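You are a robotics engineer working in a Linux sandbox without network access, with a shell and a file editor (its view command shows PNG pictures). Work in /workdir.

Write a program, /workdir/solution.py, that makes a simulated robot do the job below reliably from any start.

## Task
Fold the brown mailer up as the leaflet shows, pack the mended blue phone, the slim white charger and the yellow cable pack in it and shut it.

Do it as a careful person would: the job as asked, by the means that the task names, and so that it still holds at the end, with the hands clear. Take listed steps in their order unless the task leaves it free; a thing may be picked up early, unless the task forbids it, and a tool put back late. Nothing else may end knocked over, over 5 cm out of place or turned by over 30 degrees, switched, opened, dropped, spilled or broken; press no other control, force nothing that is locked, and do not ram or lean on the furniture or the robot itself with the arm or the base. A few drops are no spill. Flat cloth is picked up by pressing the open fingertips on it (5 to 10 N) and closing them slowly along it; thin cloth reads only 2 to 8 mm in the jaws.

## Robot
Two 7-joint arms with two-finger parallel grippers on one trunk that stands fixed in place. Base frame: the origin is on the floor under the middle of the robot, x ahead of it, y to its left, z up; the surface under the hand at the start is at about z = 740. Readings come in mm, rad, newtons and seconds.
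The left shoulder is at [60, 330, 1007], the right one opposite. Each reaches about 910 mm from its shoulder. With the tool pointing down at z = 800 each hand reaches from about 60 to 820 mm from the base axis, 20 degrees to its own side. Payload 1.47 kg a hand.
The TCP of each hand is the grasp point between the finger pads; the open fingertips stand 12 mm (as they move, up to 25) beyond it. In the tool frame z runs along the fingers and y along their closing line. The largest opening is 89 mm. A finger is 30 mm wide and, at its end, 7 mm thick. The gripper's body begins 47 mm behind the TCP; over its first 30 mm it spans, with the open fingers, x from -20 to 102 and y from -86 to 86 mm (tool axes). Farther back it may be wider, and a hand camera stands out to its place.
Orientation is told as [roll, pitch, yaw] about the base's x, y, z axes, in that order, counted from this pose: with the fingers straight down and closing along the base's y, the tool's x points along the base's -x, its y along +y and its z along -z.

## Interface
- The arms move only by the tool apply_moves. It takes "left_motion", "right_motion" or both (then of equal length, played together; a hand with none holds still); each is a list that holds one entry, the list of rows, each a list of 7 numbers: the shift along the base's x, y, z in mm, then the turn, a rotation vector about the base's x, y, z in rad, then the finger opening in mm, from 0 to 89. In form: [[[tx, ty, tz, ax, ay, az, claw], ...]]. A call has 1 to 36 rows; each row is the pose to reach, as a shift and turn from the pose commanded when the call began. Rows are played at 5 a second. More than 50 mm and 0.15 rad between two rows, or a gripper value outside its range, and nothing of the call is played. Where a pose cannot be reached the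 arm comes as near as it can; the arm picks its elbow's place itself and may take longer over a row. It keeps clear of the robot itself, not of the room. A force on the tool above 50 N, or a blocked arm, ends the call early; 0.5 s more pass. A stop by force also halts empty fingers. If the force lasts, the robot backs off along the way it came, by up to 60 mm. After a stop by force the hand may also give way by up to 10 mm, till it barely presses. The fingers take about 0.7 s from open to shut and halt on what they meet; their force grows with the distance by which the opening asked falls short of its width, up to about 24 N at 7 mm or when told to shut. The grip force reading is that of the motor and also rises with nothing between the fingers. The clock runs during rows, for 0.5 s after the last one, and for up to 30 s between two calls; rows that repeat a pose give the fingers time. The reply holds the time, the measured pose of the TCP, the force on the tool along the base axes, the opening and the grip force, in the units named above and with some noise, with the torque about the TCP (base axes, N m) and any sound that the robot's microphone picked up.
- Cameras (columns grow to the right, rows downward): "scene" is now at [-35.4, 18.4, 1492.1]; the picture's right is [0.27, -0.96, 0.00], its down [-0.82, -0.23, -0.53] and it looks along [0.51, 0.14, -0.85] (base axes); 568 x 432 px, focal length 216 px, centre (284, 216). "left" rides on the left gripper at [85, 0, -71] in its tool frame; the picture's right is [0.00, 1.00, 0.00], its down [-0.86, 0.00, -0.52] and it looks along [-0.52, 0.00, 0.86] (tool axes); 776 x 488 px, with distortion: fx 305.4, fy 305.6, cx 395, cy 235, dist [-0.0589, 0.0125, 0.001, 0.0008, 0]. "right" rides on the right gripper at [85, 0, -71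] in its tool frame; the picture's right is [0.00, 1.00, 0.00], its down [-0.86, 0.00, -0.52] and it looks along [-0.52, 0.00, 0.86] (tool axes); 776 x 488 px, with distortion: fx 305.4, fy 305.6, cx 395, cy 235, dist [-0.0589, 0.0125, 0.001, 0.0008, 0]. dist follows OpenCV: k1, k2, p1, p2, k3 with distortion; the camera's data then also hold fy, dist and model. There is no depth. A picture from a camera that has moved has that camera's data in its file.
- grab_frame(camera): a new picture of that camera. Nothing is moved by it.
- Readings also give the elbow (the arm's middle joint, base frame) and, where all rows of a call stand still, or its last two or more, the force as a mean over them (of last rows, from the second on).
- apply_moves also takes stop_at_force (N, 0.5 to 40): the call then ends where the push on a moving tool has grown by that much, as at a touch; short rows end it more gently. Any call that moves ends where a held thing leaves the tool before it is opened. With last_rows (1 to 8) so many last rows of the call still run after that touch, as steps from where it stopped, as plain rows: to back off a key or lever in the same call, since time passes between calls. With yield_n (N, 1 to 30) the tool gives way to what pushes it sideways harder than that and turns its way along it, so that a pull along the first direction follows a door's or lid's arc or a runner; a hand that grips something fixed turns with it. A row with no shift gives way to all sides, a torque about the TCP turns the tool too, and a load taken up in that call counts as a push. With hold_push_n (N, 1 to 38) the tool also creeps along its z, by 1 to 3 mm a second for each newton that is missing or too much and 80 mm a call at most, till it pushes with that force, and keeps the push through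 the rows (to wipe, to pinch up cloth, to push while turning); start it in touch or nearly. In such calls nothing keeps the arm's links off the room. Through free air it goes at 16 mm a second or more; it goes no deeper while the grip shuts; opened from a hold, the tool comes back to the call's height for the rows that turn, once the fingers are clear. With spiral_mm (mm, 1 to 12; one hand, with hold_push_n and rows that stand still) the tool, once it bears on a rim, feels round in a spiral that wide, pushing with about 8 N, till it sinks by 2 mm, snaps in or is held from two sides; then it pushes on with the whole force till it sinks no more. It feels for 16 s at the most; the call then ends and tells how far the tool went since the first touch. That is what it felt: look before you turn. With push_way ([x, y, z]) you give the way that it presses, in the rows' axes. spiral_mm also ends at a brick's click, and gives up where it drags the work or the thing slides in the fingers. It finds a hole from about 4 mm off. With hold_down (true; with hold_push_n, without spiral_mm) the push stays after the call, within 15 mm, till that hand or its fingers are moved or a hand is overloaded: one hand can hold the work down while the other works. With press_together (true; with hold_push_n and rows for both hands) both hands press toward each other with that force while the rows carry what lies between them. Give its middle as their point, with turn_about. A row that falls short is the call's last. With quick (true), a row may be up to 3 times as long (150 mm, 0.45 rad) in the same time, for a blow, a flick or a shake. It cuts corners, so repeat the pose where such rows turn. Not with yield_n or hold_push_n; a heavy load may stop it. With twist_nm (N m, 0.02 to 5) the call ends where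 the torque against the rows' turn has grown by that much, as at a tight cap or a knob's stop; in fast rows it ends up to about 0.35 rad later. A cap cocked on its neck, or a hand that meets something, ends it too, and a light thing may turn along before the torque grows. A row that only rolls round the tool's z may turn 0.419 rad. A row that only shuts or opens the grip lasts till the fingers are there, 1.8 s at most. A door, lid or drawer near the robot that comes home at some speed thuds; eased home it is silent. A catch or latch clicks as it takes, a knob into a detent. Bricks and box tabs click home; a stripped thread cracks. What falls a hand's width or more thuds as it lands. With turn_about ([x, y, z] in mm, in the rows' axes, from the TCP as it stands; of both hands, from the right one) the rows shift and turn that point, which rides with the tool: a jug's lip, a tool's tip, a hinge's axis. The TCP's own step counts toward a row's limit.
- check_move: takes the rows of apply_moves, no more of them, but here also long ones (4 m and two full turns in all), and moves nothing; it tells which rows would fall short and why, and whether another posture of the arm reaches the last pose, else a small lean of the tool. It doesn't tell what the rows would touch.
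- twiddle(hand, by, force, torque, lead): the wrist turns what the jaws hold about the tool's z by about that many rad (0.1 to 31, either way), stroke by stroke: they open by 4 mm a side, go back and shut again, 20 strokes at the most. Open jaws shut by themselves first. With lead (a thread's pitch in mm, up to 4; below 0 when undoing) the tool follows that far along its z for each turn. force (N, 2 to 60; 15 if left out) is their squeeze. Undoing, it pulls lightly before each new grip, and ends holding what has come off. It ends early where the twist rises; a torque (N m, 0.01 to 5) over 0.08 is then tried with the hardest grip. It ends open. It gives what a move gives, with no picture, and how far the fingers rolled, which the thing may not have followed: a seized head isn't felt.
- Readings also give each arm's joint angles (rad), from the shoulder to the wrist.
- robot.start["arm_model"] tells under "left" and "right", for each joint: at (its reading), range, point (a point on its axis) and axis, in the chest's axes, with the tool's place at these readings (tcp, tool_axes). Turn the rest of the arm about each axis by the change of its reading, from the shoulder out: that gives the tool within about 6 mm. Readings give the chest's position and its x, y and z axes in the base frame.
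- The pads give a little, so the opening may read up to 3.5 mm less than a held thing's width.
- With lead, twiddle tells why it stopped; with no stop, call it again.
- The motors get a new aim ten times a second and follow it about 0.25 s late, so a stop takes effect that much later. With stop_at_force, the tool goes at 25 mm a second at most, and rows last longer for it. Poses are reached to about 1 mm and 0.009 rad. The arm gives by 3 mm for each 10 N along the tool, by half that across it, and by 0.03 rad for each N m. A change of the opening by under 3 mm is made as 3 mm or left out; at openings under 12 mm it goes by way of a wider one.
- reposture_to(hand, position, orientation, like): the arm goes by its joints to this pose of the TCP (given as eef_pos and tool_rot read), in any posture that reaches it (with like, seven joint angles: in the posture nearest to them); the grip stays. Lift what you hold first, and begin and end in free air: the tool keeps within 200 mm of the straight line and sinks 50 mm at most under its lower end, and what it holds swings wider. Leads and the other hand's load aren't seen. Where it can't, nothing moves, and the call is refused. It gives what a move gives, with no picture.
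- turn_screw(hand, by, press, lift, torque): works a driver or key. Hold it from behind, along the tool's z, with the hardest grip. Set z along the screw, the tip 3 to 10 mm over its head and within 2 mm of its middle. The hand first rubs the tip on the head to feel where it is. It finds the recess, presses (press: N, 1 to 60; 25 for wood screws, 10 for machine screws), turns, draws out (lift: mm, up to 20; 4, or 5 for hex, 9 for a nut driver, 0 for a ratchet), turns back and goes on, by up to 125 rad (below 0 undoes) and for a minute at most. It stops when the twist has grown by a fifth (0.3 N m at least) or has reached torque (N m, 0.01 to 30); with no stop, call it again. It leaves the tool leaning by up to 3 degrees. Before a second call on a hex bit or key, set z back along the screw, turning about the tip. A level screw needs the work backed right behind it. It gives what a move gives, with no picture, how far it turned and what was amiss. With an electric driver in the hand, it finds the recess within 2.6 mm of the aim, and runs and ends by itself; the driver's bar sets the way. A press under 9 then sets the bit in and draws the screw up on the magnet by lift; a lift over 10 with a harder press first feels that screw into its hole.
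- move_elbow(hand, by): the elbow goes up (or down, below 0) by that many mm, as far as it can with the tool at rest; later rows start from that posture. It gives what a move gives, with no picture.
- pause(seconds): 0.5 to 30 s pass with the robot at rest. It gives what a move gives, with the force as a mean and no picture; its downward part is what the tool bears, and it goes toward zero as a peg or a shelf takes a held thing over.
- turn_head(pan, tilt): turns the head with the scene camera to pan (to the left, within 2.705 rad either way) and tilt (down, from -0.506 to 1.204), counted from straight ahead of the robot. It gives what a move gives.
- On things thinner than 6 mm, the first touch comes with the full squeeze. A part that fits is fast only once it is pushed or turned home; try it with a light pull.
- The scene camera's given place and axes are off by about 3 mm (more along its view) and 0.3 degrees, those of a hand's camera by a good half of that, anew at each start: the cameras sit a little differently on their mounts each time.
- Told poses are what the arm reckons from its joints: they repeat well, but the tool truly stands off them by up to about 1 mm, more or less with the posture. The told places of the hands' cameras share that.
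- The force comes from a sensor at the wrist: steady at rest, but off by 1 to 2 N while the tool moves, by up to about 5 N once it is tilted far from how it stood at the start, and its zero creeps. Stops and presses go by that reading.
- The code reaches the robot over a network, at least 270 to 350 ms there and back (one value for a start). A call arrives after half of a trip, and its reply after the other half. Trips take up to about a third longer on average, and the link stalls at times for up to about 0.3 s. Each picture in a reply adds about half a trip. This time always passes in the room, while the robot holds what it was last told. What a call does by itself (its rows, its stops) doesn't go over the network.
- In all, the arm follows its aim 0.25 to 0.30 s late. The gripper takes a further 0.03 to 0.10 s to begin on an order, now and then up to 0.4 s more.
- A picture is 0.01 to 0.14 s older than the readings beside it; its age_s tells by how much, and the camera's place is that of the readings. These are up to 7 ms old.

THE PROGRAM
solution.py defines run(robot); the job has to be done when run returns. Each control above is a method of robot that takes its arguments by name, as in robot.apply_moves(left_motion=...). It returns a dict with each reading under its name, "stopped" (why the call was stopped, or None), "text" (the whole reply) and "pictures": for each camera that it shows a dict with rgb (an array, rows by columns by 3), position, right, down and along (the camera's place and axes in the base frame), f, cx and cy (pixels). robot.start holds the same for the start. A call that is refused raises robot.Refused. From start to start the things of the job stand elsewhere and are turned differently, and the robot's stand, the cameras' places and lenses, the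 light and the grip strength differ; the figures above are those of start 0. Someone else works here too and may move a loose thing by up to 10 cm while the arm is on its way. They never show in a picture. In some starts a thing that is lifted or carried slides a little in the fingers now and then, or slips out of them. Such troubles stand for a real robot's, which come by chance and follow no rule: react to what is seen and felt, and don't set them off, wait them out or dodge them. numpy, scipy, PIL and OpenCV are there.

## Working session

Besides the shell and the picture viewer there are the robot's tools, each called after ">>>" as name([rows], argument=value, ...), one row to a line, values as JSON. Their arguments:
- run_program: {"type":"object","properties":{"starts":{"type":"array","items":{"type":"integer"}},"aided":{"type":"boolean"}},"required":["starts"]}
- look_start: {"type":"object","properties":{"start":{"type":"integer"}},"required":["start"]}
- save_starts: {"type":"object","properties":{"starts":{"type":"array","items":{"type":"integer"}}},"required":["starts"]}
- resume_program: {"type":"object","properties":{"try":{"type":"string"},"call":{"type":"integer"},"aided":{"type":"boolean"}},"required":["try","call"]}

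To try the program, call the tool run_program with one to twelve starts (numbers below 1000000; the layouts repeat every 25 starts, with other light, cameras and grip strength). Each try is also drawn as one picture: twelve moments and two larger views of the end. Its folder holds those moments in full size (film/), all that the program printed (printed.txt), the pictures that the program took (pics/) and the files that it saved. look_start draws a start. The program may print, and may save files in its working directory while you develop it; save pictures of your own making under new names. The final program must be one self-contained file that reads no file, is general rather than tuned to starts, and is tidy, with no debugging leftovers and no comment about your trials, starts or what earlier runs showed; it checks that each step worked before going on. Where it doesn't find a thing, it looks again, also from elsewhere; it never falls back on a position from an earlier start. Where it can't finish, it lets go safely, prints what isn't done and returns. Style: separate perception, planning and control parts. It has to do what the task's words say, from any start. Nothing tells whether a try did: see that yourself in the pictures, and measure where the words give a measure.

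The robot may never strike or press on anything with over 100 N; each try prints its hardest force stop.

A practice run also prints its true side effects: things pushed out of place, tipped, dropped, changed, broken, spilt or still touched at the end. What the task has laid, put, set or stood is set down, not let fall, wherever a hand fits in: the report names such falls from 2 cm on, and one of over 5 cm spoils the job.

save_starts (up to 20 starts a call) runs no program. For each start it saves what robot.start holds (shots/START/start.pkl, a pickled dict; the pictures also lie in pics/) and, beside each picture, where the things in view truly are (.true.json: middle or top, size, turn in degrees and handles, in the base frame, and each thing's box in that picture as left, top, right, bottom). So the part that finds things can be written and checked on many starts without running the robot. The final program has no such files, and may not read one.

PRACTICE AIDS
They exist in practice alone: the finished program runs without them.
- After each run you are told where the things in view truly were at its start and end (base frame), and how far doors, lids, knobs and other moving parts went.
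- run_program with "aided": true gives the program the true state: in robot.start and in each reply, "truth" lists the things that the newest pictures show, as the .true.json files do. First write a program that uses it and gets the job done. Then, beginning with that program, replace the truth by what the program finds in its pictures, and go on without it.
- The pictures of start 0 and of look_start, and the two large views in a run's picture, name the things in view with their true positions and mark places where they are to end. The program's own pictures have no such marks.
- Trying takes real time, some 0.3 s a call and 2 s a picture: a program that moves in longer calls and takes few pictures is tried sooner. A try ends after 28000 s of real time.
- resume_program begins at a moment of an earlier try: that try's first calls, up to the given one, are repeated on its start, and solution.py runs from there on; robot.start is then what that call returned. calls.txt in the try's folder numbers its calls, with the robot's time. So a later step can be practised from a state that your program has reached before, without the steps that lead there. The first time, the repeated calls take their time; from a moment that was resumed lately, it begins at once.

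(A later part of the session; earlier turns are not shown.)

```bash
cd /workdir && wc -l src/*.py && cat src/5_job.py
```

```text
  152 src/1_geometry.py
  277 src/2_perception.py
  476 src/3_planning.py
  169 src/4_control.py
  514 src/5_job.py
 1588 total


# ======================================================================== the job

TRIES = 5
SIDE_SHAPES = {'flat': (0, 0, 0), 'pried': (0, 8, 9), 'raised': (50, 12, 9), 'topped': (50, 52, 10),
               'latched': (89.6, 82, 98)}


def side_shape(side, name):
    return {f'{HANDS[side]} {part}': angle for part, angle in zip(('wall', 'rim', 'inner wall'), SIDE_SHAPES[name])}


class Job:
    def __init__(self, robot):
        self.robot, self.hands = robot, Hands(robot)
        self.cameras = {name: Camera() for name in ('scene', *HANDS.values())}
        self.box = {}           # the mailer's place and the angles of its folds
        self.items = {}         # where each item was last seen
        self.holding = None     # the hold that pins the mailer down
        self.carried = None     # the item in the right hand
        self.bench = None       # where both hands reach the mailer well

    @property
    def frame(self):
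        return Frame(*(self.box[name] for name in POSE))

    @property
    def plan(self):
        return Plan(self.frame)

    def steps(self):
        yield 'find the mailer', self.survey
        yield 'raise the back wall', self.raise_back_wall
        yield 'crease the back wall', self.crease_back_wall
        yield 'draw the mailer between the hands', self.draw_by_lid
        yield 'raise the front wall', self.raise_front_wall
        yield 'crease the front wall', self.crease_front_wall
        yield 'fold the left ears in', lambda: self.fold_ears(LEFT, HOLD_NEAR_SIDE)
        yield 'fold the right ears in', lambda: self.fold_ears(RIGHT, HOLD_FLOOR[LEFT])
        yield 'roll the right side in', lambda: self.roll_side(RIGHT)
        yield 'roll the left side in', lambda: self.roll_side(LEFT)
        for item in ITEMS:
            yield f'pack the {item.name}', lambda item=item: self.pack(item)
        yield 'fold the right wing', lambda: self.fold_wing(RIGHT)
        yield 'fold the left wing', lambda: self.fold_wing(LEFT)
        yield 'fold the tuck flap', self.fold_flap
        yield 'shut the lid', self.shut_lid

    def run(self):
        steps = list(self.steps())
        for index, (name, action) in enumerate(steps):
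            if not self.attempt(name, action):
                self.give_up()
                print('Not done:', ', '.join(name for name, _ in steps[index:]))
                return
        print('The mailer is packed and shut.')

    def attempt(self, name, action):
        for _ in range(TRIES):
            try:
                action()
                return True
            except (Trouble, self.robot.Refused) as trouble:
                print(f'Could not {name}: {trouble}')
                self.back_off()
        return False

    # ---- coming and going

    def lookout(self, side, **spot):
        """Once the mailer has all its walls, the camera looks at it more from the side, between open fingers."""
        yaw = 270 if side == LEFT else 90 if self.hands.reading(side, 'joint angles')[6] > 0.8 else 0
        if self.box['left wall'] < 80:
            return self.plan.lookout(self.hands.arms[side], yaw, **spot)._replace(gap=None)
        return self.plan.lookout(self.hands.arms[side], 270 if side == LEFT else 90, lean=20, **spot)._replace(gap=89.0)

    def rise(self, side, **spot):
        """Take a hand to the place of its lookout, as it is turned."""
        lookout = self.lookout(side, **spot)
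        if length(lookout.p - self.hands.aims[side].p) > 12:
            self.hands.go_freely(side, lookout.p)
        return lookout

    def to_lookout(self, side, **spot):
        hands, lookout = self.hands, self.rise(side, **spot)
        tilt, roll = np.split(rotvec(lookout.R.T @ hands.aims[side].R), [2])
        if length(tilt) > 0.2 or length(roll) > 0.4:
            hands.reposture(side, lookout)
        if lookout.gap and hands.aims[side].gap < lookout.gap - 5:
            hands.set_gap(side, lookout.gap)

    def enter(self, side, way, work=(), by_joints=False):
        """Turn a hand at its lookout, with its arm ready for the work, and take it down a way."""
        above = Aim(self.rise(side).p, way[0].R)
        self.hands.reposture(side, way[0] if by_joints else above, [*way, *work])
        self.hands.move(side, way)

    def hold(self, hold, *folds):
        """Pin the mailer down with one hand, while the other one's camera sees that it is where it was."""
        hands, watcher = self.hands, -hold.side
        if hold != self.holding or hands.force(hold.side)[2] < 0.6 * hold.force:
            self.release()
            self.observe(watcher, *folds)
            way, touch = self.plan.hold(hold)
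            self.enter(hold.side, way, [touch], hold.by_joints)
            self.confirm(watcher)
            hands.pin(hold.side, touch, hold.force)
            self.holding = hold
        self.confirm(watcher, *folds)

    def release(self):
        if self.holding:
            hold, self.holding = self.holding, None
            self.hands.unpin(hold.side)
            self.hands.move(hold.side, self.plan.hold(hold)[0][::-1])
            if hold.by_joints:
                self.hands.reposture(hold.side, self.plan.lookout(self.hands.arms[hold.side], 0))
            self.rise(hold.side)

    def back_off(self):
        """Take the hands off the work after a trouble."""
        for side in sorted(HANDS, key=lambda side: bool(self.holding) and self.holding.side == side):
            try:
                if self.holding and self.holding.side == side:
                    self.release()
                elif self.hands.aims[side].p[2] < TABLE + 270:
                    self.withdraw(side)
            except (Trouble, self.robot.Refused) as trouble:
                print(f'While backing off: {trouble}')

    def withdraw(self, side):
        hands = self.hands
        if hands.aims[side].gap < hands.gap(side) - 1.5 and not (self.carried and side == RIGHT):
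            hands.set_gap(side, hands.gap(side) + 16)
        hands.shift(side, -hands.aims[side].R[:, 2] * 60, 15)
        hands.shift(side, W * max(0, TABLE + 270 - hands.aims[side].p[2]), 30)

    def give_up(self):
        """Set down what is carried."""
        if self.carried:
            try:
                aim = around_item(self.carried, self.items[self.carried], TRAY + GRIP_HEIGHT)._replace(gap=None)
                self.hands.move(RIGHT, [aim.moved(W * 250), aim.moved(W * 50)])
                self.set_down(aim)
            except (Trouble, self.robot.Refused) as trouble:
                print(f'While setting the {self.carried.name} down: {trouble}')

    # ---- looking

    def view(self, name):
        return View(self.hands.picture(name), self.cameras[name])

    def survey(self):
        """Find the flat mailer and the items, and learn from the mailer how the hands' cameras sit."""
        hands = self.hands
        pictures = {name: hands.picture(name) for name in self.cameras} if self.box else self.robot.start['pictures']
        first = {name: View(picture, self.cameras[name]) for name, picture in pictures.items()}
        self.box = {**dict.fromkeys(PANELS, 0.0), **search(first.values(), dict(x=480.0, y=150.0, yaw=0.0), 250, 60)}
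        views = []
        for side, yaw, u, v in ((LEFT, 270, -30, 180), (RIGHT, 270, 0, 190), (RIGHT, 0, -30, 180),
                                (RIGHT, 90, -30, 180), (LEFT, 90, 60, 70)):
            hands.reposture(side, self.plan.lookout(hands.arms[side], yaw, u, v))
            if hands.aims[side].gap:
                hands.set_gap(side, 0)
            self.cameras[HANDS[side]].mount = np.zeros(6)
            views.append(self.view(HANDS[side]))
        self.to_lookout(LEFT)
        self.box, share = fit(views, search(views, self.box, 100, 20), calibrate=True)
        if share < 0.7:
            raise Trouble('the flat mailer is not seen')
        for item in ITEMS:
            self.items[item] = find_item([first['scene'], views[1]], item, self.frame.to_base((60, -380, 0)), 280)
        clear_of_items = [place.y + 355 for place in self.items.values() if place and place.y < 0]
        self.bench = Frame(max(484.0, self.box['x'] - 76), max([290.0] + clear_of_items), 4.0)

    def observe(self, side, *folds, shapes=({},), **spot):
        """Measure the mailer's place, and the angles of the folds named, from a hand's lookout."""
        if folds:
            shapes = [{folds[0]: float(angle)} for angle in range(0, 97, 6)]
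        for wider in (False, True):
            if wider:
                self.release()
                self.to_lookout(-side)
            self.to_lookout(side, **spot)
            views = [self.view(name) for name in (HANDS.values() if wider else [HANDS[side]])]
            start = search(views + [self.view('scene')], self.box, 200, 40) if wider else self.box
            box, share = measure(views, start, shapes, folds or ('lid',))
            if share > 0.5:
                self.box = box
                return
        raise Trouble('the mailer is not seen as it should be')

    def confirm(self, side, *folds, **spot):
        frame, holding = self.frame, self.holding
        self.observe(side, *folds, **spot)
        if frame.offset(self.frame) > 8 or holding != self.holding:
            raise Trouble('the mailer has moved')

    def expect(self, side, fold, least):
        self.observe(side, fold)
        if self.box[fold] < least:
            raise Trouble(f'the {fold} stands at {self.box[fold]:.0f} degrees')

    # ---- moving the mailer

    def draw_by_lid(self):
        """Slide the mailer to the bench by its upright lid, unless it is there."""
        if self.frame.offset(self.bench) < 25:
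            return
        hands = self.hands
        self.release()
        self.observe(LEFT)
        way, grip = self.plan.flap_grip(self.box['back wall'] + 0.7 * self.box['lid'])
        self.to_lookout(RIGHT)
        self.enter(LEFT, way[:2])
        self.confirm(RIGHT)
        self.rise(RIGHT, v=260)
        hands.move(LEFT, way[2:] + [grip, STILL, STILL])
        if not 1.5 < hands.gap(LEFT) < 6:
            raise Trouble('the lid is not in the jaws')
        hands.move(LEFT, self.plan.drag(hands.aims[LEFT], self.bench))
        self.arrive(LEFT, 70, 55)

    def draw_by_wall(self):
        """Slide the mailer to the bench by its finished right side, unless it is there."""
        if self.frame.offset(self.bench) < 25:
            return
        hands = self.hands
        self.release()
        self.observe(LEFT)
        self.enter(RIGHT, [self.plan.astride(RIGHT, 100, 32)])
        self.confirm(LEFT)
        if hands.move(RIGHT, [self.plan.astride(RIGHT, 30, 32).by(5)], stop_at_force=6):
            raise Trouble('the fingers met the rim')
        hands.set_gap(RIGHT, 0)
        if not 6 < hands.gap(RIGHT) < 13:
            raise Trouble('the side wall is not in the jaws')
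        hands.move(RIGHT, self.plan.drag(hands.aims[RIGHT], self.bench))
        self.arrive(RIGHT, 32, 80)

    def arrive(self, side, gap, lift):
        self.box.update(x=self.bench.x, y=self.bench.y, yaw=self.bench.yaw)
        self.hands.set_gap(side, gap)
        self.hands.shift(side, W * lift, 20)
        self.rise(side)
        self.observe(LEFT)
        if self.frame.offset(self.bench) >= 25:
            raise Trouble('the mailer did not come along')

    # ---- folding

    def raise_wall(self, wall, hold, runs, falls_to, over):
        self.hold(hold, wall)
        angle = self.box[wall]
        if angle < 32:
            pry, lift = runs(self.plan, max(angle, falls_to))
            self.enter(LEFT, [pry.start.moved(pry.outward * 10 + W * 130)], over(self.plan))
            if angle < 0.7 * falls_to:
                self.hands.pry(LEFT, pry)
            self.hands.lift(LEFT, lift)
            self.hands.move(LEFT, over(self.plan))
            self.expect(LEFT, wall, 32)

    def raise_back_wall(self):
        self.raise_wall('back wall', HOLD_UNDER_LID, Plan.back_wall_runs, 8, Plan.back_wall_over)

    def raise_front_wall(self):
        self.draw_by_lid()
        self.raise_wall('front wall', HOLD_MIDDLE, Plan.front_wall_runs, 16, Plan.front_wall_over)

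    def crease_wall(self, wall, hold, path, outward, force):
        """Bend a wall so far over that it springs back to upright."""
        self.hold(hold, wall)
        there, away = path(self.plan, self.box[wall])
        self.enter(LEFT, there)
        self.hands.push(LEFT, force, self.frame.R @ (-0.5 * outward - 0.87 * W), 16)
        self.hands.wait(8)
        self.hands.move(LEFT, away)
        self.box.update({f'{name} {wall.split()[0]} ear': -12.0 for name in HANDS.values()})
        self.expect(LEFT, wall, 79)

    def crease_back_wall(self):
        self.crease_wall('back wall', HOLD_FAR_SIDE, Plan.back_wall_crease, U, 16)

    def crease_front_wall(self):
        self.draw_by_lid()
        self.crease_wall('front wall', HOLD_NEAR_SIDE, Plan.front_wall_crease, -U, 18)

    def fold_ears(self, side, hold):
        self.draw_by_lid()
        self.hold(hold)
        for end, wall in ((-1, 'front'), (1, 'back')):
            there, away = self.plan.ear(side, end)
            if end < 0:
                self.enter(side, there[:1], there)
            self.hands.move(side, there[1:])
            self.hands.wait(4)
            self.hands.move(side, away)
            self.box.update({f'{HANDS[side]} {wall} ear': 90.0, f'{wall} wall': 80.0})
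        self.confirm(side)

    def roll_side(self, side):
        """Raise a side wall, and roll its inner wall over the ears until the tabs latch in the floor."""
        hands, wall = self.hands, f'{HANDS[side]} wall'
        shapes = [side_shape(side, name) for name in SIDE_SHAPES]
        (self.draw_by_lid if side == RIGHT else self.draw_by_wall)()
        self.hold(HOLD_FLOOR[-side])
        if side == RIGHT:
            self.enter(side, self.plan.walls_upright(side))
            self.box.update({'front wall': 88.0, 'back wall': 88.0})
        self.observe(side, shapes=shapes)
        plan = self.plan
        if self.box[wall] < 30:
            self.raise_side(side)
        else:
            self.enter(side, [plan.pad(side, 230, 160, 0, 30)], plan.side_roll(side))
        self.box.update(side_shape(side, 'topped'))
        there, presses, away = plan.side_top(side)
        hands.move(side, there)
        hands.move(side, [hands.preloaded(side, aim, W * force).by(2) for aim, force in presses] + [STILL] * 6)
        hands.move(side, away)
        latched = self.latch(side)
        self.observe(side, shapes=shapes)
        if not latched or self.box[wall] < 80:
            raise Trouble('the tabs did not latch')
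        self.bench = Frame(480.0, 175.0, -24.0)

    def raise_side(self, side):
        hands, plan = self.hands, self.plan
        pry, lift = plan.side_runs(side, 16)
        self.enter(side, [pry.start.moved(pry.outward * 10 + W * 100)], plan.side_roll(side))
        hands.pry(side, pry)
        hands.lift(side, lift)
        hands.move(side, plan.side_grip(side))
        if not 1.5 < hands.gap(side) < 6:
            raise Trouble('the inner wall is not in the jaws')
        depth = 22.0
        for angles in ((10, 20, 30), (40, 50, 60), (70, 80, 86)):
            hands.move(side, [plan.side_raised(side, angle, depth).by(6) for angle in angles])
            if angles[-1] > 50:
                depth += np.clip((-hands.force(side) @ hands.aims[side].R[:, 2] - 2) * 0.4, -3, 3)
        hands.wait(3)
        self.box.update(side_shape(side, 'raised'))
        hands.move(side, [plan.side_raised(side, angle, depth).by(12) for angle in (76, 66, 56, 50)]
                   + [Aim(gap=40), STILL, plan.pad(side, 200, 130, 40, 32).by(12)])

    def latch(self, side):
        hands, plan = self.hands, self.plan
        hands.clicked = False
        hands.move(side, plan.side_roll(side))
        home = plan.astride(side, 25, 0)
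        for force in (18, 26, 34, 42):
            hands.move(side, [hands.preloaded(side, home, W * force).by(2)] + [STILL] * 3)
            if hands.clicked:
                break
        hands.move(side, [home.moved(W).by(3)])
        hands.set_gap(side, 30)
        hands.move(side, [plan.astride(side, 100, 30), plan.pad(side, 190, 150, 30, 0)])
        return hands.clicked

    # ---- packing

    def pack(self, item):
        self.release()
        if not self.carried:
            self.draw_by_wall()
            self.to_lookout(LEFT, v=230)
            place = self.locate(item)
            if self.is_inside(place):
                return
            self.pick(item, place)
        self.put(item)

    def is_inside(self, place):
        u, v, _ = self.frame.to_local(place.origin)
        return abs(u) < 45 and abs(v) < 75

    def locate(self, item):
        """Look for an item from above: where it was last seen, then from higher up and from elsewhere."""
        hands, last = self.hands, self.items.get(item)
        spots = [last.origin + W * height for height in (200, 300) if last]
        spots += [self.frame.to_base((u, v, 300)) for u, v in ((0, -200), (150, -380), (-50, -380), (-30, -60))]
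        for spot in spots:
            hands.shift(RIGHT, W * max(0, TABLE + 220 - hands.aims[RIGHT].p[2]))
            hands.reposture(RIGHT, overhead(hands.arms[RIGHT], spot, 100, 89))
            hands.move(RIGHT, [Aim(gap=89)])
            place = find_item([self.view('right')], item, spot, 0.7 * (spot[2] - TABLE))
            if place:
                self.items[item] = place
                return place
        raise Trouble(f'the {item.name} is not seen')

    def close_in(self, item, place, height):
        """Come down over an item and see that it is still there. Gives its place and the view."""
        self.hands.move(RIGHT, [around_item(item, place, height)])
        view = self.view('right')
        seen = find_item([view], item, place.origin, 24)
        if not seen or length(seen.origin - place.origin) > 12:
            raise Trouble(f'the {item.name} has moved')
        self.items[item] = Frame(seen.x, seen.y, place.yaw + wrap(seen.yaw - place.yaw, 180))
        return self.items[item], view

    def pick(self, item, place):
        hands = self.hands
        place, view = self.close_in(item, place, 130)
        left, right = room_beside(view, item, place)
        if min(left, right) < FINGER_ROOM and abs(left - right) > 8:
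            self.slide(place, (left - right) / 2)
            raise Trouble(f'the {item.name} had to be slid clear first')
        place, _ = self.close_in(item, place, 50)
        if hands.touch(RIGHT, around_item(item, place, TRAY - 2), 12) > 6:
            raise Trouble(f'a finger met something on its way around the {item.name}')
        hands.shift(RIGHT, W * 6)
        hands.set_gap(RIGHT, 0)
        if abs(hands.gap(RIGHT) - item.width) > 5:
            raise Trouble(f'the {item.name} is not in the jaws')
        self.carried = item
        self.carry([hands.aims[RIGHT].moved(W * 100).by(25)])

    def slide(self, place, distance):
        """Slide an item to its left, with the fingertips on its top."""
        hands, aim = self.hands, on_item(place)
        hands.move(RIGHT, [aim.moved(W * 30), STILL, STILL])
        hands.touch(RIGHT, aim, 12)
        hands.move(RIGHT, [STILL, hands.aims[RIGHT].moved(place.R[:, 1] * distance).by(3), STILL], hold_push_n=5)
        hands.shift(RIGHT, W * 40, 15)

    def carry(self, way, **options):
        try:
            return self.hands.move(RIGHT, way, carrying=True, **options)
        finally:
            if self.hands.gap(RIGHT) < 10:
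                x, y, _ = self.hands.pose(RIGHT).p
                self.items[self.carried], self.carried = Frame(x, y, 90.0), None
                raise Trouble('the item slipped out of the fingers')

    def put(self, item):
        hands = self.hands
        self.observe(LEFT, v=230)
        x, y, _ = -hands.aims[RIGHT].R[:, 0]
        self.carry(self.plan.to_box(item, 210 + wrap(math.degrees(math.atan2(y, x)) - 210)))
        self.carry(self.plan.into_box(item)[0][:1])
        self.confirm(LEFT, v=230)
        way, down = self.plan.into_box(item)
        self.carry(way)
        self.set_down(down)
        hands.move(RIGHT, [self.plan.tip((-27, item.place[1], 150), down.R, item.width + 9)])
        self.items[item] = Frame(*down.p[:2], 90.0)
        place = find_item([self.view('right')], item, down.p, 40, item.place[2])
        hands.move(RIGHT, [self.plan.tip((-30, -200, 170), down.R, 89)])
        if not place or not self.is_inside(place):
            raise Trouble(f'the {item.name} is not seen in the mailer')

    def set_down(self, aim):
        if not self.carry([aim.moved(W * 4).by(4), aim.moved(-W * 24).by(1)], stop_at_force=3):
            raise Trouble('nothing bears the item')
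        self.carried = None
        self.hands.set_gap(RIGHT, self.hands.gap(RIGHT) + 9)
        self.hands.shift(RIGHT, W * 25, 10)

    # ---- shutting

    def fold_wing(self, side):
        wing = f'{HANDS[side]} wing'
        self.draw_by_wall()
        self.hold(HOLD_RIM[-side])
        there, away = self.plan.wing(side)
        self.enter(side, there)
        self.hands.wait(3)
        self.hands.move(side, away)
        self.rise(side)
        self.release()
        self.expect(-side, wing, 78)

    def fold_flap(self):
        hands = self.hands
        self.draw_by_wall()
        self.hold(HOLD_RIM[RIGHT], 'flap')
        plan, start = self.plan, self.box['flap']
        over = [plan.flap_pinch(0, angle).by(8) for angle in np.linspace(start, 100, 11)[1:]]
        self.enter(LEFT, [plan.flap_pinch(0, start, 70, 90), plan.flap_pinch(0, start, 70).by(15)], over)
        hands.set_gap(LEFT, 0)
        if not 1.5 < hands.gap(LEFT) < 6:
            raise Trouble('the flap is not in the jaws')
        hands.move(LEFT, over + [STILL] * 3 + [plan.flap_pinch(0, angle).by(15) for angle in (85, 70, 55)])
        hands.set_gap(LEFT, 30)
        hands.move(LEFT, [plan.flap_pinch(0, 55, 30, 70).by(15)])
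        self.expect(LEFT, 'flap', 38)

    def shut_lid(self):
        hands = self.hands
        self.draw_by_wall()
        self.hold(HOLD_RIM[RIGHT], 'lid')
        plan = self.plan
        tuck, rest = plan.lid_shut(max(0.0, self.box['lid'] + self.box['back wall'] - 90))
        self.enter(LEFT, tuck)
        self.release()
        hands.move(LEFT, rest + [plan.over_lid(110).by(15), STILL, STILL, plan.over_lid(68).by(3)])
        hands.push(LEFT, 10, -W, 8)
        hands.wait(2)
        proud = (hands.pose(LEFT).p - plan.over_lid(65).p)[2]
        hands.unpin(LEFT)
        hands.move(LEFT, [plan.over_lid(150)])
        self.box.update(lid=91.0, flap=90.0)
        self.to_lookout(LEFT)
        hands.wait(5)
        self.expect(LEFT, 'lid', 85)
        if proud > 4:
            raise Trouble('the lid did not go all the way down')


def run(robot):
    Job(robot).run()
```

```bash
cd /workdir && cat src/1_geometry.py src/2_perception.py
```

```text
"""Fold the brown mailer, pack the phone, the charger and the cable pack in it, and shut it.

Parts: geometry, the mailer's model, perception, planning, control, the job.
Lengths are in mm, forces in N and angles in degrees (joint angles in rad).
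The mailer's own axes are u (from the front wall to the lid), v (to its left) and w (up);
a `side` is +1 for its left and -1 for its right.
"""
import itertools
import math
from typing import NamedTuple

import cv2
import numpy as np
from scipy.spatial.transform import Rotation


class Trouble(Exception):
    """A step did not go as planned."""


# ======================================================================== geometry

TABLE = 740.0
U, V, W = np.eye(3)
DOWN = np.diag([-1.0, 1.0, -1.0])
HANDS = {1: 'left', -1: 'right'}
LEFT, RIGHT = HANDS


def vec(*values):
    return np.array(values, float)


def sind(angle):
    return math.sin(math.radians(angle))


def cosd(angle):
    return math.cos(math.radians(angle))


def wrap(angle, period=360.0):
    return (angle + period / 2) % period - period / 2


def length(vector):
    return float(np.linalg.norm(vector))


def unit(vector):
    return np.asarray(vector, float) / length(vector)


def rotation(vector):
    """Matrix of a rotation vector (rad)."""
    return cv2.Rodrigues(np.array(vector, float))[0]


def turn(axis, angle):
    return rotation(axis * math.radians(angle))


def rotvec(matrix):
    return Rotation.from_matrix(matrix).as_rotvec()


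class Frame:
    """The place of a thing that lies on the table."""

    def __init__(self, x, y, yaw):
        self.x, self.y, self.yaw = x, y, yaw
        self.origin, self.R = vec(x, y, TABLE), turn(W, yaw)

    def to_base(self, point):
        return self.origin + np.asarray(point, float) @ self.R.T

    def to_local(self, point):
        return (np.asarray(point, float) - self.origin) @ self.R

    def offset(self, other):
        """Largest shift of a point within 100 mm of the origin, from this place to the other."""
        return length(other.origin - self.origin) + 100 * abs(math.radians(other.yaw - self.yaw))


# ======================================================================== the mailer's model

CARD = 3.0            # thickness
FLOOR_U = 61.5        # creases of the front and the back wall
FLOOR_V = 103.2       # creases of the side walls
WALL = 65.0           # height of the walls, from crease to crease
RIM_WIDTH = 6.9       # from a side's outer wall to its inner wall
LID = 119.6           # from the lid's crease to that of the tuck flap
LID_V = 92.0          # creases of the wings


class Panel(NamedTuple):
    parent: str
    crease: np.ndarray      # a point of its crease, in the flat blank
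    axis: np.ndarray        # it folds up by a positive turn about this axis
    corners: np.ndarray


def blank_panels():
    """The panels of the flat blank by name, each after the one that it hangs on."""
    panels = {}

    def add(name, parent, crease, outward, corners):
        panels[name] = Panel(parent, vec(*crease, CARD / 2), np.cross(outward, W),
                             np.array([(u, v, CARD / 2) for u, v in corners], float))

    def both_v(half):
        return half + [(u, -v) for u, v in reversed(half)]

    top = FLOOR_U + WALL
    add('floor', '', (0, 0), U, both_v([(-FLOOR_U, FLOOR_V), (FLOOR_U, FLOOR_V)]))
    add('front wall', 'floor', (-FLOOR_U, 0), -U,
        both_v([(-FLOOR_U, 100), (-top, 100), (-top, 11), (-top + 8, 7.5), (-top + 11, 1)]))
    add('back wall', 'floor', (FLOOR_U, 0), U, both_v([(FLOOR_U, 100), (top, 100)]))
    add('lid', 'back wall', (top, 0), U, both_v([(top, LID_V), (top + LID, LID_V)]))
    add('flap', 'lid', (top + LID, 0), U,
        both_v([(top + LID, 86.5), (284, 86.5), (294, 83.8), (301.3, 76.5), (304, 66.5)]))
    for side, name in HANDS.items():
        for end, wall in ((-1, 'front'), (1, 'back')):
            ear = ((65, 100), (65, 156.5), (108, 156.5), (122.5, 133), (124.5, 100))
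            add(f'{name} {wall} ear', f'{wall} wall', (0, side * 100), side * V,
                [(end * u, side * v) for u, v in ear])
        parent, v = 'floor', FLOOR_V
        for part, width, near, far in (('wall', WALL, 62.5, 62.5), ('rim', RIM_WIDTH, 58, 58),
                                       ('inner wall', 62.4, 58, 56)):
            add(f'{name} {part}', parent, (0, side * v), side * V,
                [(-near, side * v), (-far, side * (v + width)), (far, side * (v + width)), (near, side * v)])
            parent, v = f'{name} {part}', v + width
        wing = ((132, LID_V), (135, 108), (143, 123), (158, 137), (178, 147), (220, 147), (239, LID_V))
        add(f'{name} wing', 'lid', (0, side * LID_V), side * V, [(u, side * v) for u, v in wing])
    return panels


PANELS = blank_panels()


def folded_panels(state):
    """Corners and inner normal of each panel in the base frame. `state` gives x, y, yaw and fold angles."""
    frame = Frame(state['x'], state['y'], state['yaw'])
    placed, result = {'': (frame.R, frame.origin)}, []
    for name, panel in PANELS.items():
        R, origin = placed[panel.parent]
        if state.get(name):
            fold = turn(panel.axis, state[name])
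            R, origin = R @ fold, origin + R @ (panel.crease - fold @ panel.crease)
        placed[name] = R, origin
        result.append((panel.corners @ R.T + origin, R[:, 2]))
    return result


# ======================================================================== perception

POSE = ('x', 'y', 'yaw')


class Camera:
    """What has been learnt about one camera: the error of its mount and the colour of the table in it."""

    def __init__(self):
        self.mount = np.zeros(6)    # shift (mm) and turn (degrees) in the camera's own axes
        self.grey = None


class View:
    """A picture, with the means to project into it."""

    def __init__(self, picture, camera):
        self.camera = camera
        self.position = vec(*picture['position'])
        self.axes = np.array([picture[name] for name in ('right', 'down', 'along')], float)
        self.focal = vec(picture['f'], picture.get('fy') or picture['f'])
        self.centre = vec(picture['cx'], picture['cy'])
        self.dist = picture['dist'] if picture.get('dist') is not None else (0,) * 5
        rgb = cv2.GaussianBlur(np.asarray(picture['rgb'], np.float32)[..., :3], (0, 0), 0.7) + 4
        self.size = rgb.shape[:2]
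        tint = np.log(np.dstack([rgb[..., 0] / rgb[..., 2], rgb[..., 1] / rgb[..., 2], rgb.max(axis=2)]))
        if camera.grey is None:
            camera.grey = self.table_tint(tint)
        self.red, self.green, self.light = np.moveaxis(tint - camera.grey, 2, 0)
        self.clear = self.light > -1.15
        self.brown = np.where(self.green > 0.9, 0, self.red).astype(np.float32)
        hue = self.green / np.maximum(self.red, 0.05)
        card = np.clip((self.brown - 0.33) / 0.1, -1, 1)
        self.card = (np.where((hue > 0.8) & (card > 0), -card, card) * self.clear)[::2, ::2].astype(np.float32)

    def table_tint(self, tint):
        """The commonest light, nearly grey colour where the table may be."""
        x, y = np.meshgrid(np.arange(330, 800, 6), np.arange(-300, 650, 6))
        pixels = self.project(np.stack([x.ravel(), y.ravel(), np.full(x.size, TABLE)], 1))
        column, row = pixels[self.holds(pixels)].astype(int).T
        samples = tint[row, column]
        samples = samples[samples[:, 2] > np.percentile(samples[:, 2], 70) - 0.5]
        counts, edges = np.histogram(samples[:, 0], np.arange(-0.4, 0.45, 0.02))
        mode = edges[np.argmax(np.convolve(counts, [1, 2, 3, 2, 1], 'same'))] + 0.01
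        return np.median(samples[abs(samples[:, 0] - mode) < 0.05], axis=0).astype(np.float32)

    def project(self, points):
        mount = self.camera.mount
        local = ((points - self.position) @ self.axes.T - mount[:3]) @ rotation(np.radians(mount[3:]))
        x, y = (local[:, :2] / np.maximum(local[:, 2:], 5)).T
        k1, k2, p1, p2, k3 = self.dist
        r2 = np.minimum(x * x + y * y, 3)
        radial = 1 + r2 * (k1 + r2 * (k2 + r2 * k3))
        near = r2 < 3
        bent = np.stack([x * radial + near * (2 * p1 * x * y + p2 * (r2 + 2 * x * x)),
                         y * radial + near * (2 * p2 * x * y + p1 * (r2 + 2 * y * y))], 1)
        return bent * self.focal + self.centre

    def holds(self, pixels, margin=2):
        return np.all((pixels >= margin) & (pixels < vec(*self.size[::-1]) - 1 - margin), axis=-1)

    @staticmethod
    def sample(image, pixels):
        maps = pixels.reshape(len(pixels), -1, 2).astype(np.float32)
        values = cv2.remap(image.astype(np.float32), maps, None, cv2.INTER_LINEAR, borderMode=cv2.BORDER_REPLICATE)
        return values.reshape(pixels.shape[:-1])

    def silhouette(self, panels, scale=1.0):
        """Mask of the mailer's panels in the picture."""
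        mask = np.zeros([math.ceil(n * scale) for n in self.size], np.uint8)
        rings = []
        for corners, normal in panels:
            face = corners + normal * np.sign((self.position - corners[0]) @ normal) * CARD / 2
            rings.append(np.stack([face, (face + np.roll(face, -1, 0)) / 2], 1).reshape(-1, 3))
        pixels = np.int32(self.project(np.concatenate(rings)) * scale * 8)
        for ring in np.split(pixels, np.cumsum([len(ring) for ring in rings])[:-1]):
            cv2.fillPoly(mask, [ring], 1, shift=3)
        return mask


def agreement(views, state):
    """Card-coloured pixels under the mailer's silhouette, less the pixels of other colours."""
    panels = folded_panels(state)
    return sum(cv2.mean(view.card * view.silhouette(panels, 0.5))[0] for view in views)


def best_of(views, state, **choices):
    """The state that agrees best with the views, of all combinations of the given values."""
    states = [{**state, **dict(zip(choices, values))} for values in itertools.product(*choices.values())]
    return max(states, key=lambda candidate: agreement(views, candidate))


def climb(views, state, names, step):
    """Improve the named values one at a time, in ever smaller steps."""
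    while step > 1.5:
        before = state
        for name in names:
            size = step / 3 if name == 'yaw' else step
            state = best_of(views, state, **{name: [state[name], state[name] - size, state[name] + size]})
        if state == before:
            step /= 2
    return state


def search(views, state, reach, swing):
    """The mailer's rough place, within `reach` mm and `swing` degrees of the given one."""
    shifts = np.linspace(-reach, reach, 2 * math.ceil(reach / 50) + 1)
    turns = np.linspace(-swing, swing, 2 * math.ceil(swing / 20) + 1)
    starts = [best_of(views, {**state, 'yaw': state['yaw'] + t}, x=state['x'] + shifts, y=state['y'] + shifts)
              for t in turns]
    return max((climb(views, start, POSE, 24) for start in starts), key=lambda found: agreement(views, found))


class Outline:
    """The points of the mailer's silhouette in one view, and where the picture shows the card's edge there."""

    def __init__(self, view, state, reach):
        self.view, self.spots = view, []
        panels = folded_panels(state)
        for index, (corners, normal) in enumerate(panels):
            face = np.sign((view.position - corners[0]) @ normal) * CARD / 2
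            for a in range(len(corners)):
                b = (a + 1) % len(corners)
                count = round(length(corners[b] - corners[a]) / 7)
                self.spots += [(index, a, b, (k + 0.5) / count, face) for k in range(count)]
        first = np.cumsum([0] + [len(corners) for corners, _ in panels])
        self.spots = np.array([(i, first[i] + a, first[i] + b, t, face) for i, a, b, t, face in self.spots])
        pixels = self.pixels(panels)
        along = self.pixels(panels, 0.01) - pixels
        normals = along[:, ::-1] * (1, -1) / np.maximum(np.linalg.norm(along, axis=1, keepdims=True), 1e-9)
        mask = view.silhouette(panels)
        ahead, behind = (view.sample(mask, pixels[:, None] + way * normals[:, None] * vec(3, 5)[:, None]).mean(1)
                         for way in (1, -1))
        normals *= np.where(ahead > behind, -1, 1)[:, None]
        keep = (abs(ahead - behind) > 0.9) & view.holds(pixels, 6)
        self.spots, pixels, self.normals = self.spots[keep], pixels[keep], normals[keep]
        self.targets, self.found, self.visible = self.find_edges(pixels, reach)

    def pixels(self, panels, shift=0.0):
        corners = np.concatenate([corners for corners, _ in panels])
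        normals = np.array([normal for _, normal in panels])
        index, a, b = self.spots[:, :3].astype(int).T
        t, face = self.spots[:, 3:4] + shift, self.spots[:, 4:]
        return self.view.project(corners[a] * (1 - t) + corners[b] * t + normals[index] * face)

    def find_edges(self, pixels, reach):
        if not len(pixels):
            return pixels, np.zeros(0, bool), np.zeros(0, bool)
        offsets = np.arange(-reach - 4, reach + 4.1, 0.5)
        line = pixels[:, None] + self.normals[:, None] * offsets[:, None]
        brown = self.view.sample(self.view.brown, line)
        clear = (self.view.sample(self.view.clear, line) > 0.5) & self.view.holds(line)
        inside, outside = brown[:, :-16] / 2 + brown[:, 4:-12] / 2, brown[:, 12:-4] / 2 + brown[:, 16:] / 2
        usable = clear[:, :-16] & clear[:, 16:] & clear[:, 13:-3]
        slope = (brown[:, 6:-10] - brown[:, 10:-6]) * (usable & (inside > 0.33) & (inside - outside > 0.2))
        peak = np.argmax(slope * (1 - 0.4 * abs(offsets[8:-8]) / reach), axis=1)
        rows = np.arange(len(pixels))
        window = brown[rows[:, None], peak[:, None] + np.arange(2, 15)]
        high, low = inside[rows, peak], outside[rows, peak]
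        share = np.clip((window - low[:, None]) / np.maximum(high - low, 0.1)[:, None], 0, 1)
        edge = offsets[peak + 8] + 0.5 * (share.sum(1) - 6.5)
        return pixels + self.normals * edge[:, None], slope[rows, peak] > 0.05, usable[:, usable.shape[1] // 2]

    def misses(self, panels):
        """Distances in pixels from the silhouette to the edges found."""
        return np.sum((self.pixels(panels) - self.targets) * self.normals, axis=1)[self.found]


def fit(views, state, names=POSE, calibrate=False):
    """Draw the silhouette onto the card's edges. Gives the state and the share of the outline that matches."""
    cameras = list({id(view.camera): view.camera for view in views}.values()) if calibrate else []
    guess = np.concatenate([[state[name] for name in names], [0]] + [camera.mount for camera in cameras])
    spread = np.concatenate([[15] * len(names), [0.3]] + [[1.5] * 3 + [0.15] * 3] * len(cameras))
    values = guess.copy()

    def apply(values):
        for camera, mount in zip(cameras, values[len(names) + 1:].reshape(-1, 6)):
            camera.mount = mount
        return {**state, **dict(zip(names, map(float, values)))}

    def misses(values):
        panels = folded_panels(apply(values))
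        return np.concatenate([outline.misses(panels) for outline in outlines]) + values[len(names)]

    for reach in (14, 8, 5, 4):
        outlines = [Outline(view, apply(values), reach) for view in views]
        for _ in range(3):
            now = misses(values)
            slopes = np.stack([(misses(values + 0.01 * e) - now) / 0.01 for e in np.eye(len(values))], 1)
            weighted = slopes.T / (1 + (now / (reach / 5)) ** 2) ** 2 / 4
            values = values - np.linalg.solve(weighted @ slopes + np.diag(spread ** -2.0),
                                              weighted @ now + (values - guess) / spread ** 2)
    matches = np.sum(abs(misses(values)) < 1.6)
    return apply(values), matches / max(40, sum(outline.visible.sum() for outline in outlines))


def measure(views, state, shapes, free):
    """The mailer's place, even if it has been moved, with the best of some shapes and the `free` angles fitted."""
    def refined(start):
        start = max(({**start, **shape} for shape in shapes), key=lambda shaped: agreement(views, shaped))
        return fit(views, start, POSE + free)
    near = refined(state)
    far = refined(search(views, near[0] if near[1] > 0.5 else state, 100, 20))
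    return far if far[1] > near[1] + 0.05 else near


class Item(NamedTuple):
    name: str
    colour: str
    border: float           # how far in from its edge it has that colour
    width: float
    length: float
    off_middle: float       # how far toward the hand's camera it is gripped
    place: tuple            # u and v of the grip in the mailer, and w of the item's underside
    yaw: float              # of the tool that sets it down, in the mailer's axes


ITEMS = (Item('charger', 'white', 30, 50, 60, 0, (-14, -27, 3), 360),
         Item('cable pack', 'yellow', 30, 40, 90, 10, (-14, 37, 3), 360),
         Item('phone', 'blue', 4, 54, 120, 0, (-12, 0, 20), 270))
ITEM_TOP = 14.0     # over an item's underside
TRAY = 6.0          # what the items lie on, over the table


def colour_map(view, colour, points):
    """Where the view shows this colour, at a grid of points 2 mm apart."""
    pixels = view.project(points.reshape(-1, 3)).reshape(*points.shape[:2], 2)
    red, green, light = (view.sample(image, pixels) for image in (view.red, view.green, view.light))
    if colour == 'blue':
        shown = (red < -0.65) & (light > -1.5)
    elif colour == 'yellow':
        shown = (green > 0.9) & (light > -0.8)
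    else:
        levels = np.uint8(np.clip(128 + 100 * np.where(light > -1.15, light, 0), 0, 255))
        around = (cv2.medianBlur(levels, 71) - 128.0) / 100
        shown = (light > np.maximum(around + 0.13, -0.25)) & (abs(red) < 0.25)
    return np.float32(shown & view.holds(pixels))


def match_item(view, item, near, reach, height):
    """How well the item's outline fits its colour at best, and the place (x, y, yaw) at which it does."""
    steps = np.arange(-reach - 80, reach + 81, 2.0)
    x, y = np.meshgrid(near[0] + steps, near[1] + steps)
    shown = colour_map(view, item.colour, np.dstack([x, y, np.full_like(x, TABLE + height + ITEM_TOP)]))
    dx, dy = np.meshgrid(*[np.arange(-80, 81, 2.0)] * 2)

    def match(yaw):
        along, across = dx * cosd(yaw) + dy * sind(yaw), dy * cosd(yaw) - dx * sind(yaw)
        out = np.maximum(abs(along) - item.length / 2, abs(across) - item.width / 2)
        inside = np.clip(0.5 - out / 4, 0, 1) * np.clip(0.5 + (out + item.border) / 4, 0, 1)
        rest = np.clip(1.5 - abs(out - 7) / 3, 0, 1) + np.clip((-out - item.border - 2) / 20, 0, 0.3)
        scores = cv2.matchTemplate(shown, np.float32(inside / inside.sum() - rest / rest.sum()), cv2.TM_CCORR)
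        _, score, _, (column, row) = cv2.minMaxLoc(scores)
        return score, x[row + 40, column + 40], y[row + 40, column + 40], yaw

    rough = max(match(yaw) for yaw in range(-90, 90, 10))[3]
    return max(match(rough + step) for step in np.arange(-7.5, 8, 1.5))


def find_item(views, item, near, reach, height=TRAY):
    """The item's place (its length along the frame's x) within `reach` of a point, or None."""
    score, *place = max(match_item(view, item, near, reach, height) for view in views)
    return Frame(*place) if score > (0.28 if item.border < 10 else 0.55) else None


def room_beside(view, item, place):
    """The free room to the left and to the right of an item, up to 50 mm."""
    along, away = np.meshgrid(np.arange(-28, 29, 2.0), np.arange(6, 50, 1.0))
    rooms = []
    for side in HANDS:
        points = np.dstack([along, side * (item.width / 2 + away), np.full_like(along, TRAY + ITEM_TOP)])
        pixels = view.project(place.to_base(points).reshape(-1, 3)).reshape(*along.shape, 2)
        taken = (abs(view.sample(view.red, pixels)) > 0.4) | (view.sample(view.light, pixels) < -1.0)
        rooms.append(float(away[0, 0] + np.argmax(np.append(taken.mean(axis=1) > 0.12, True))))
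    return rooms
```

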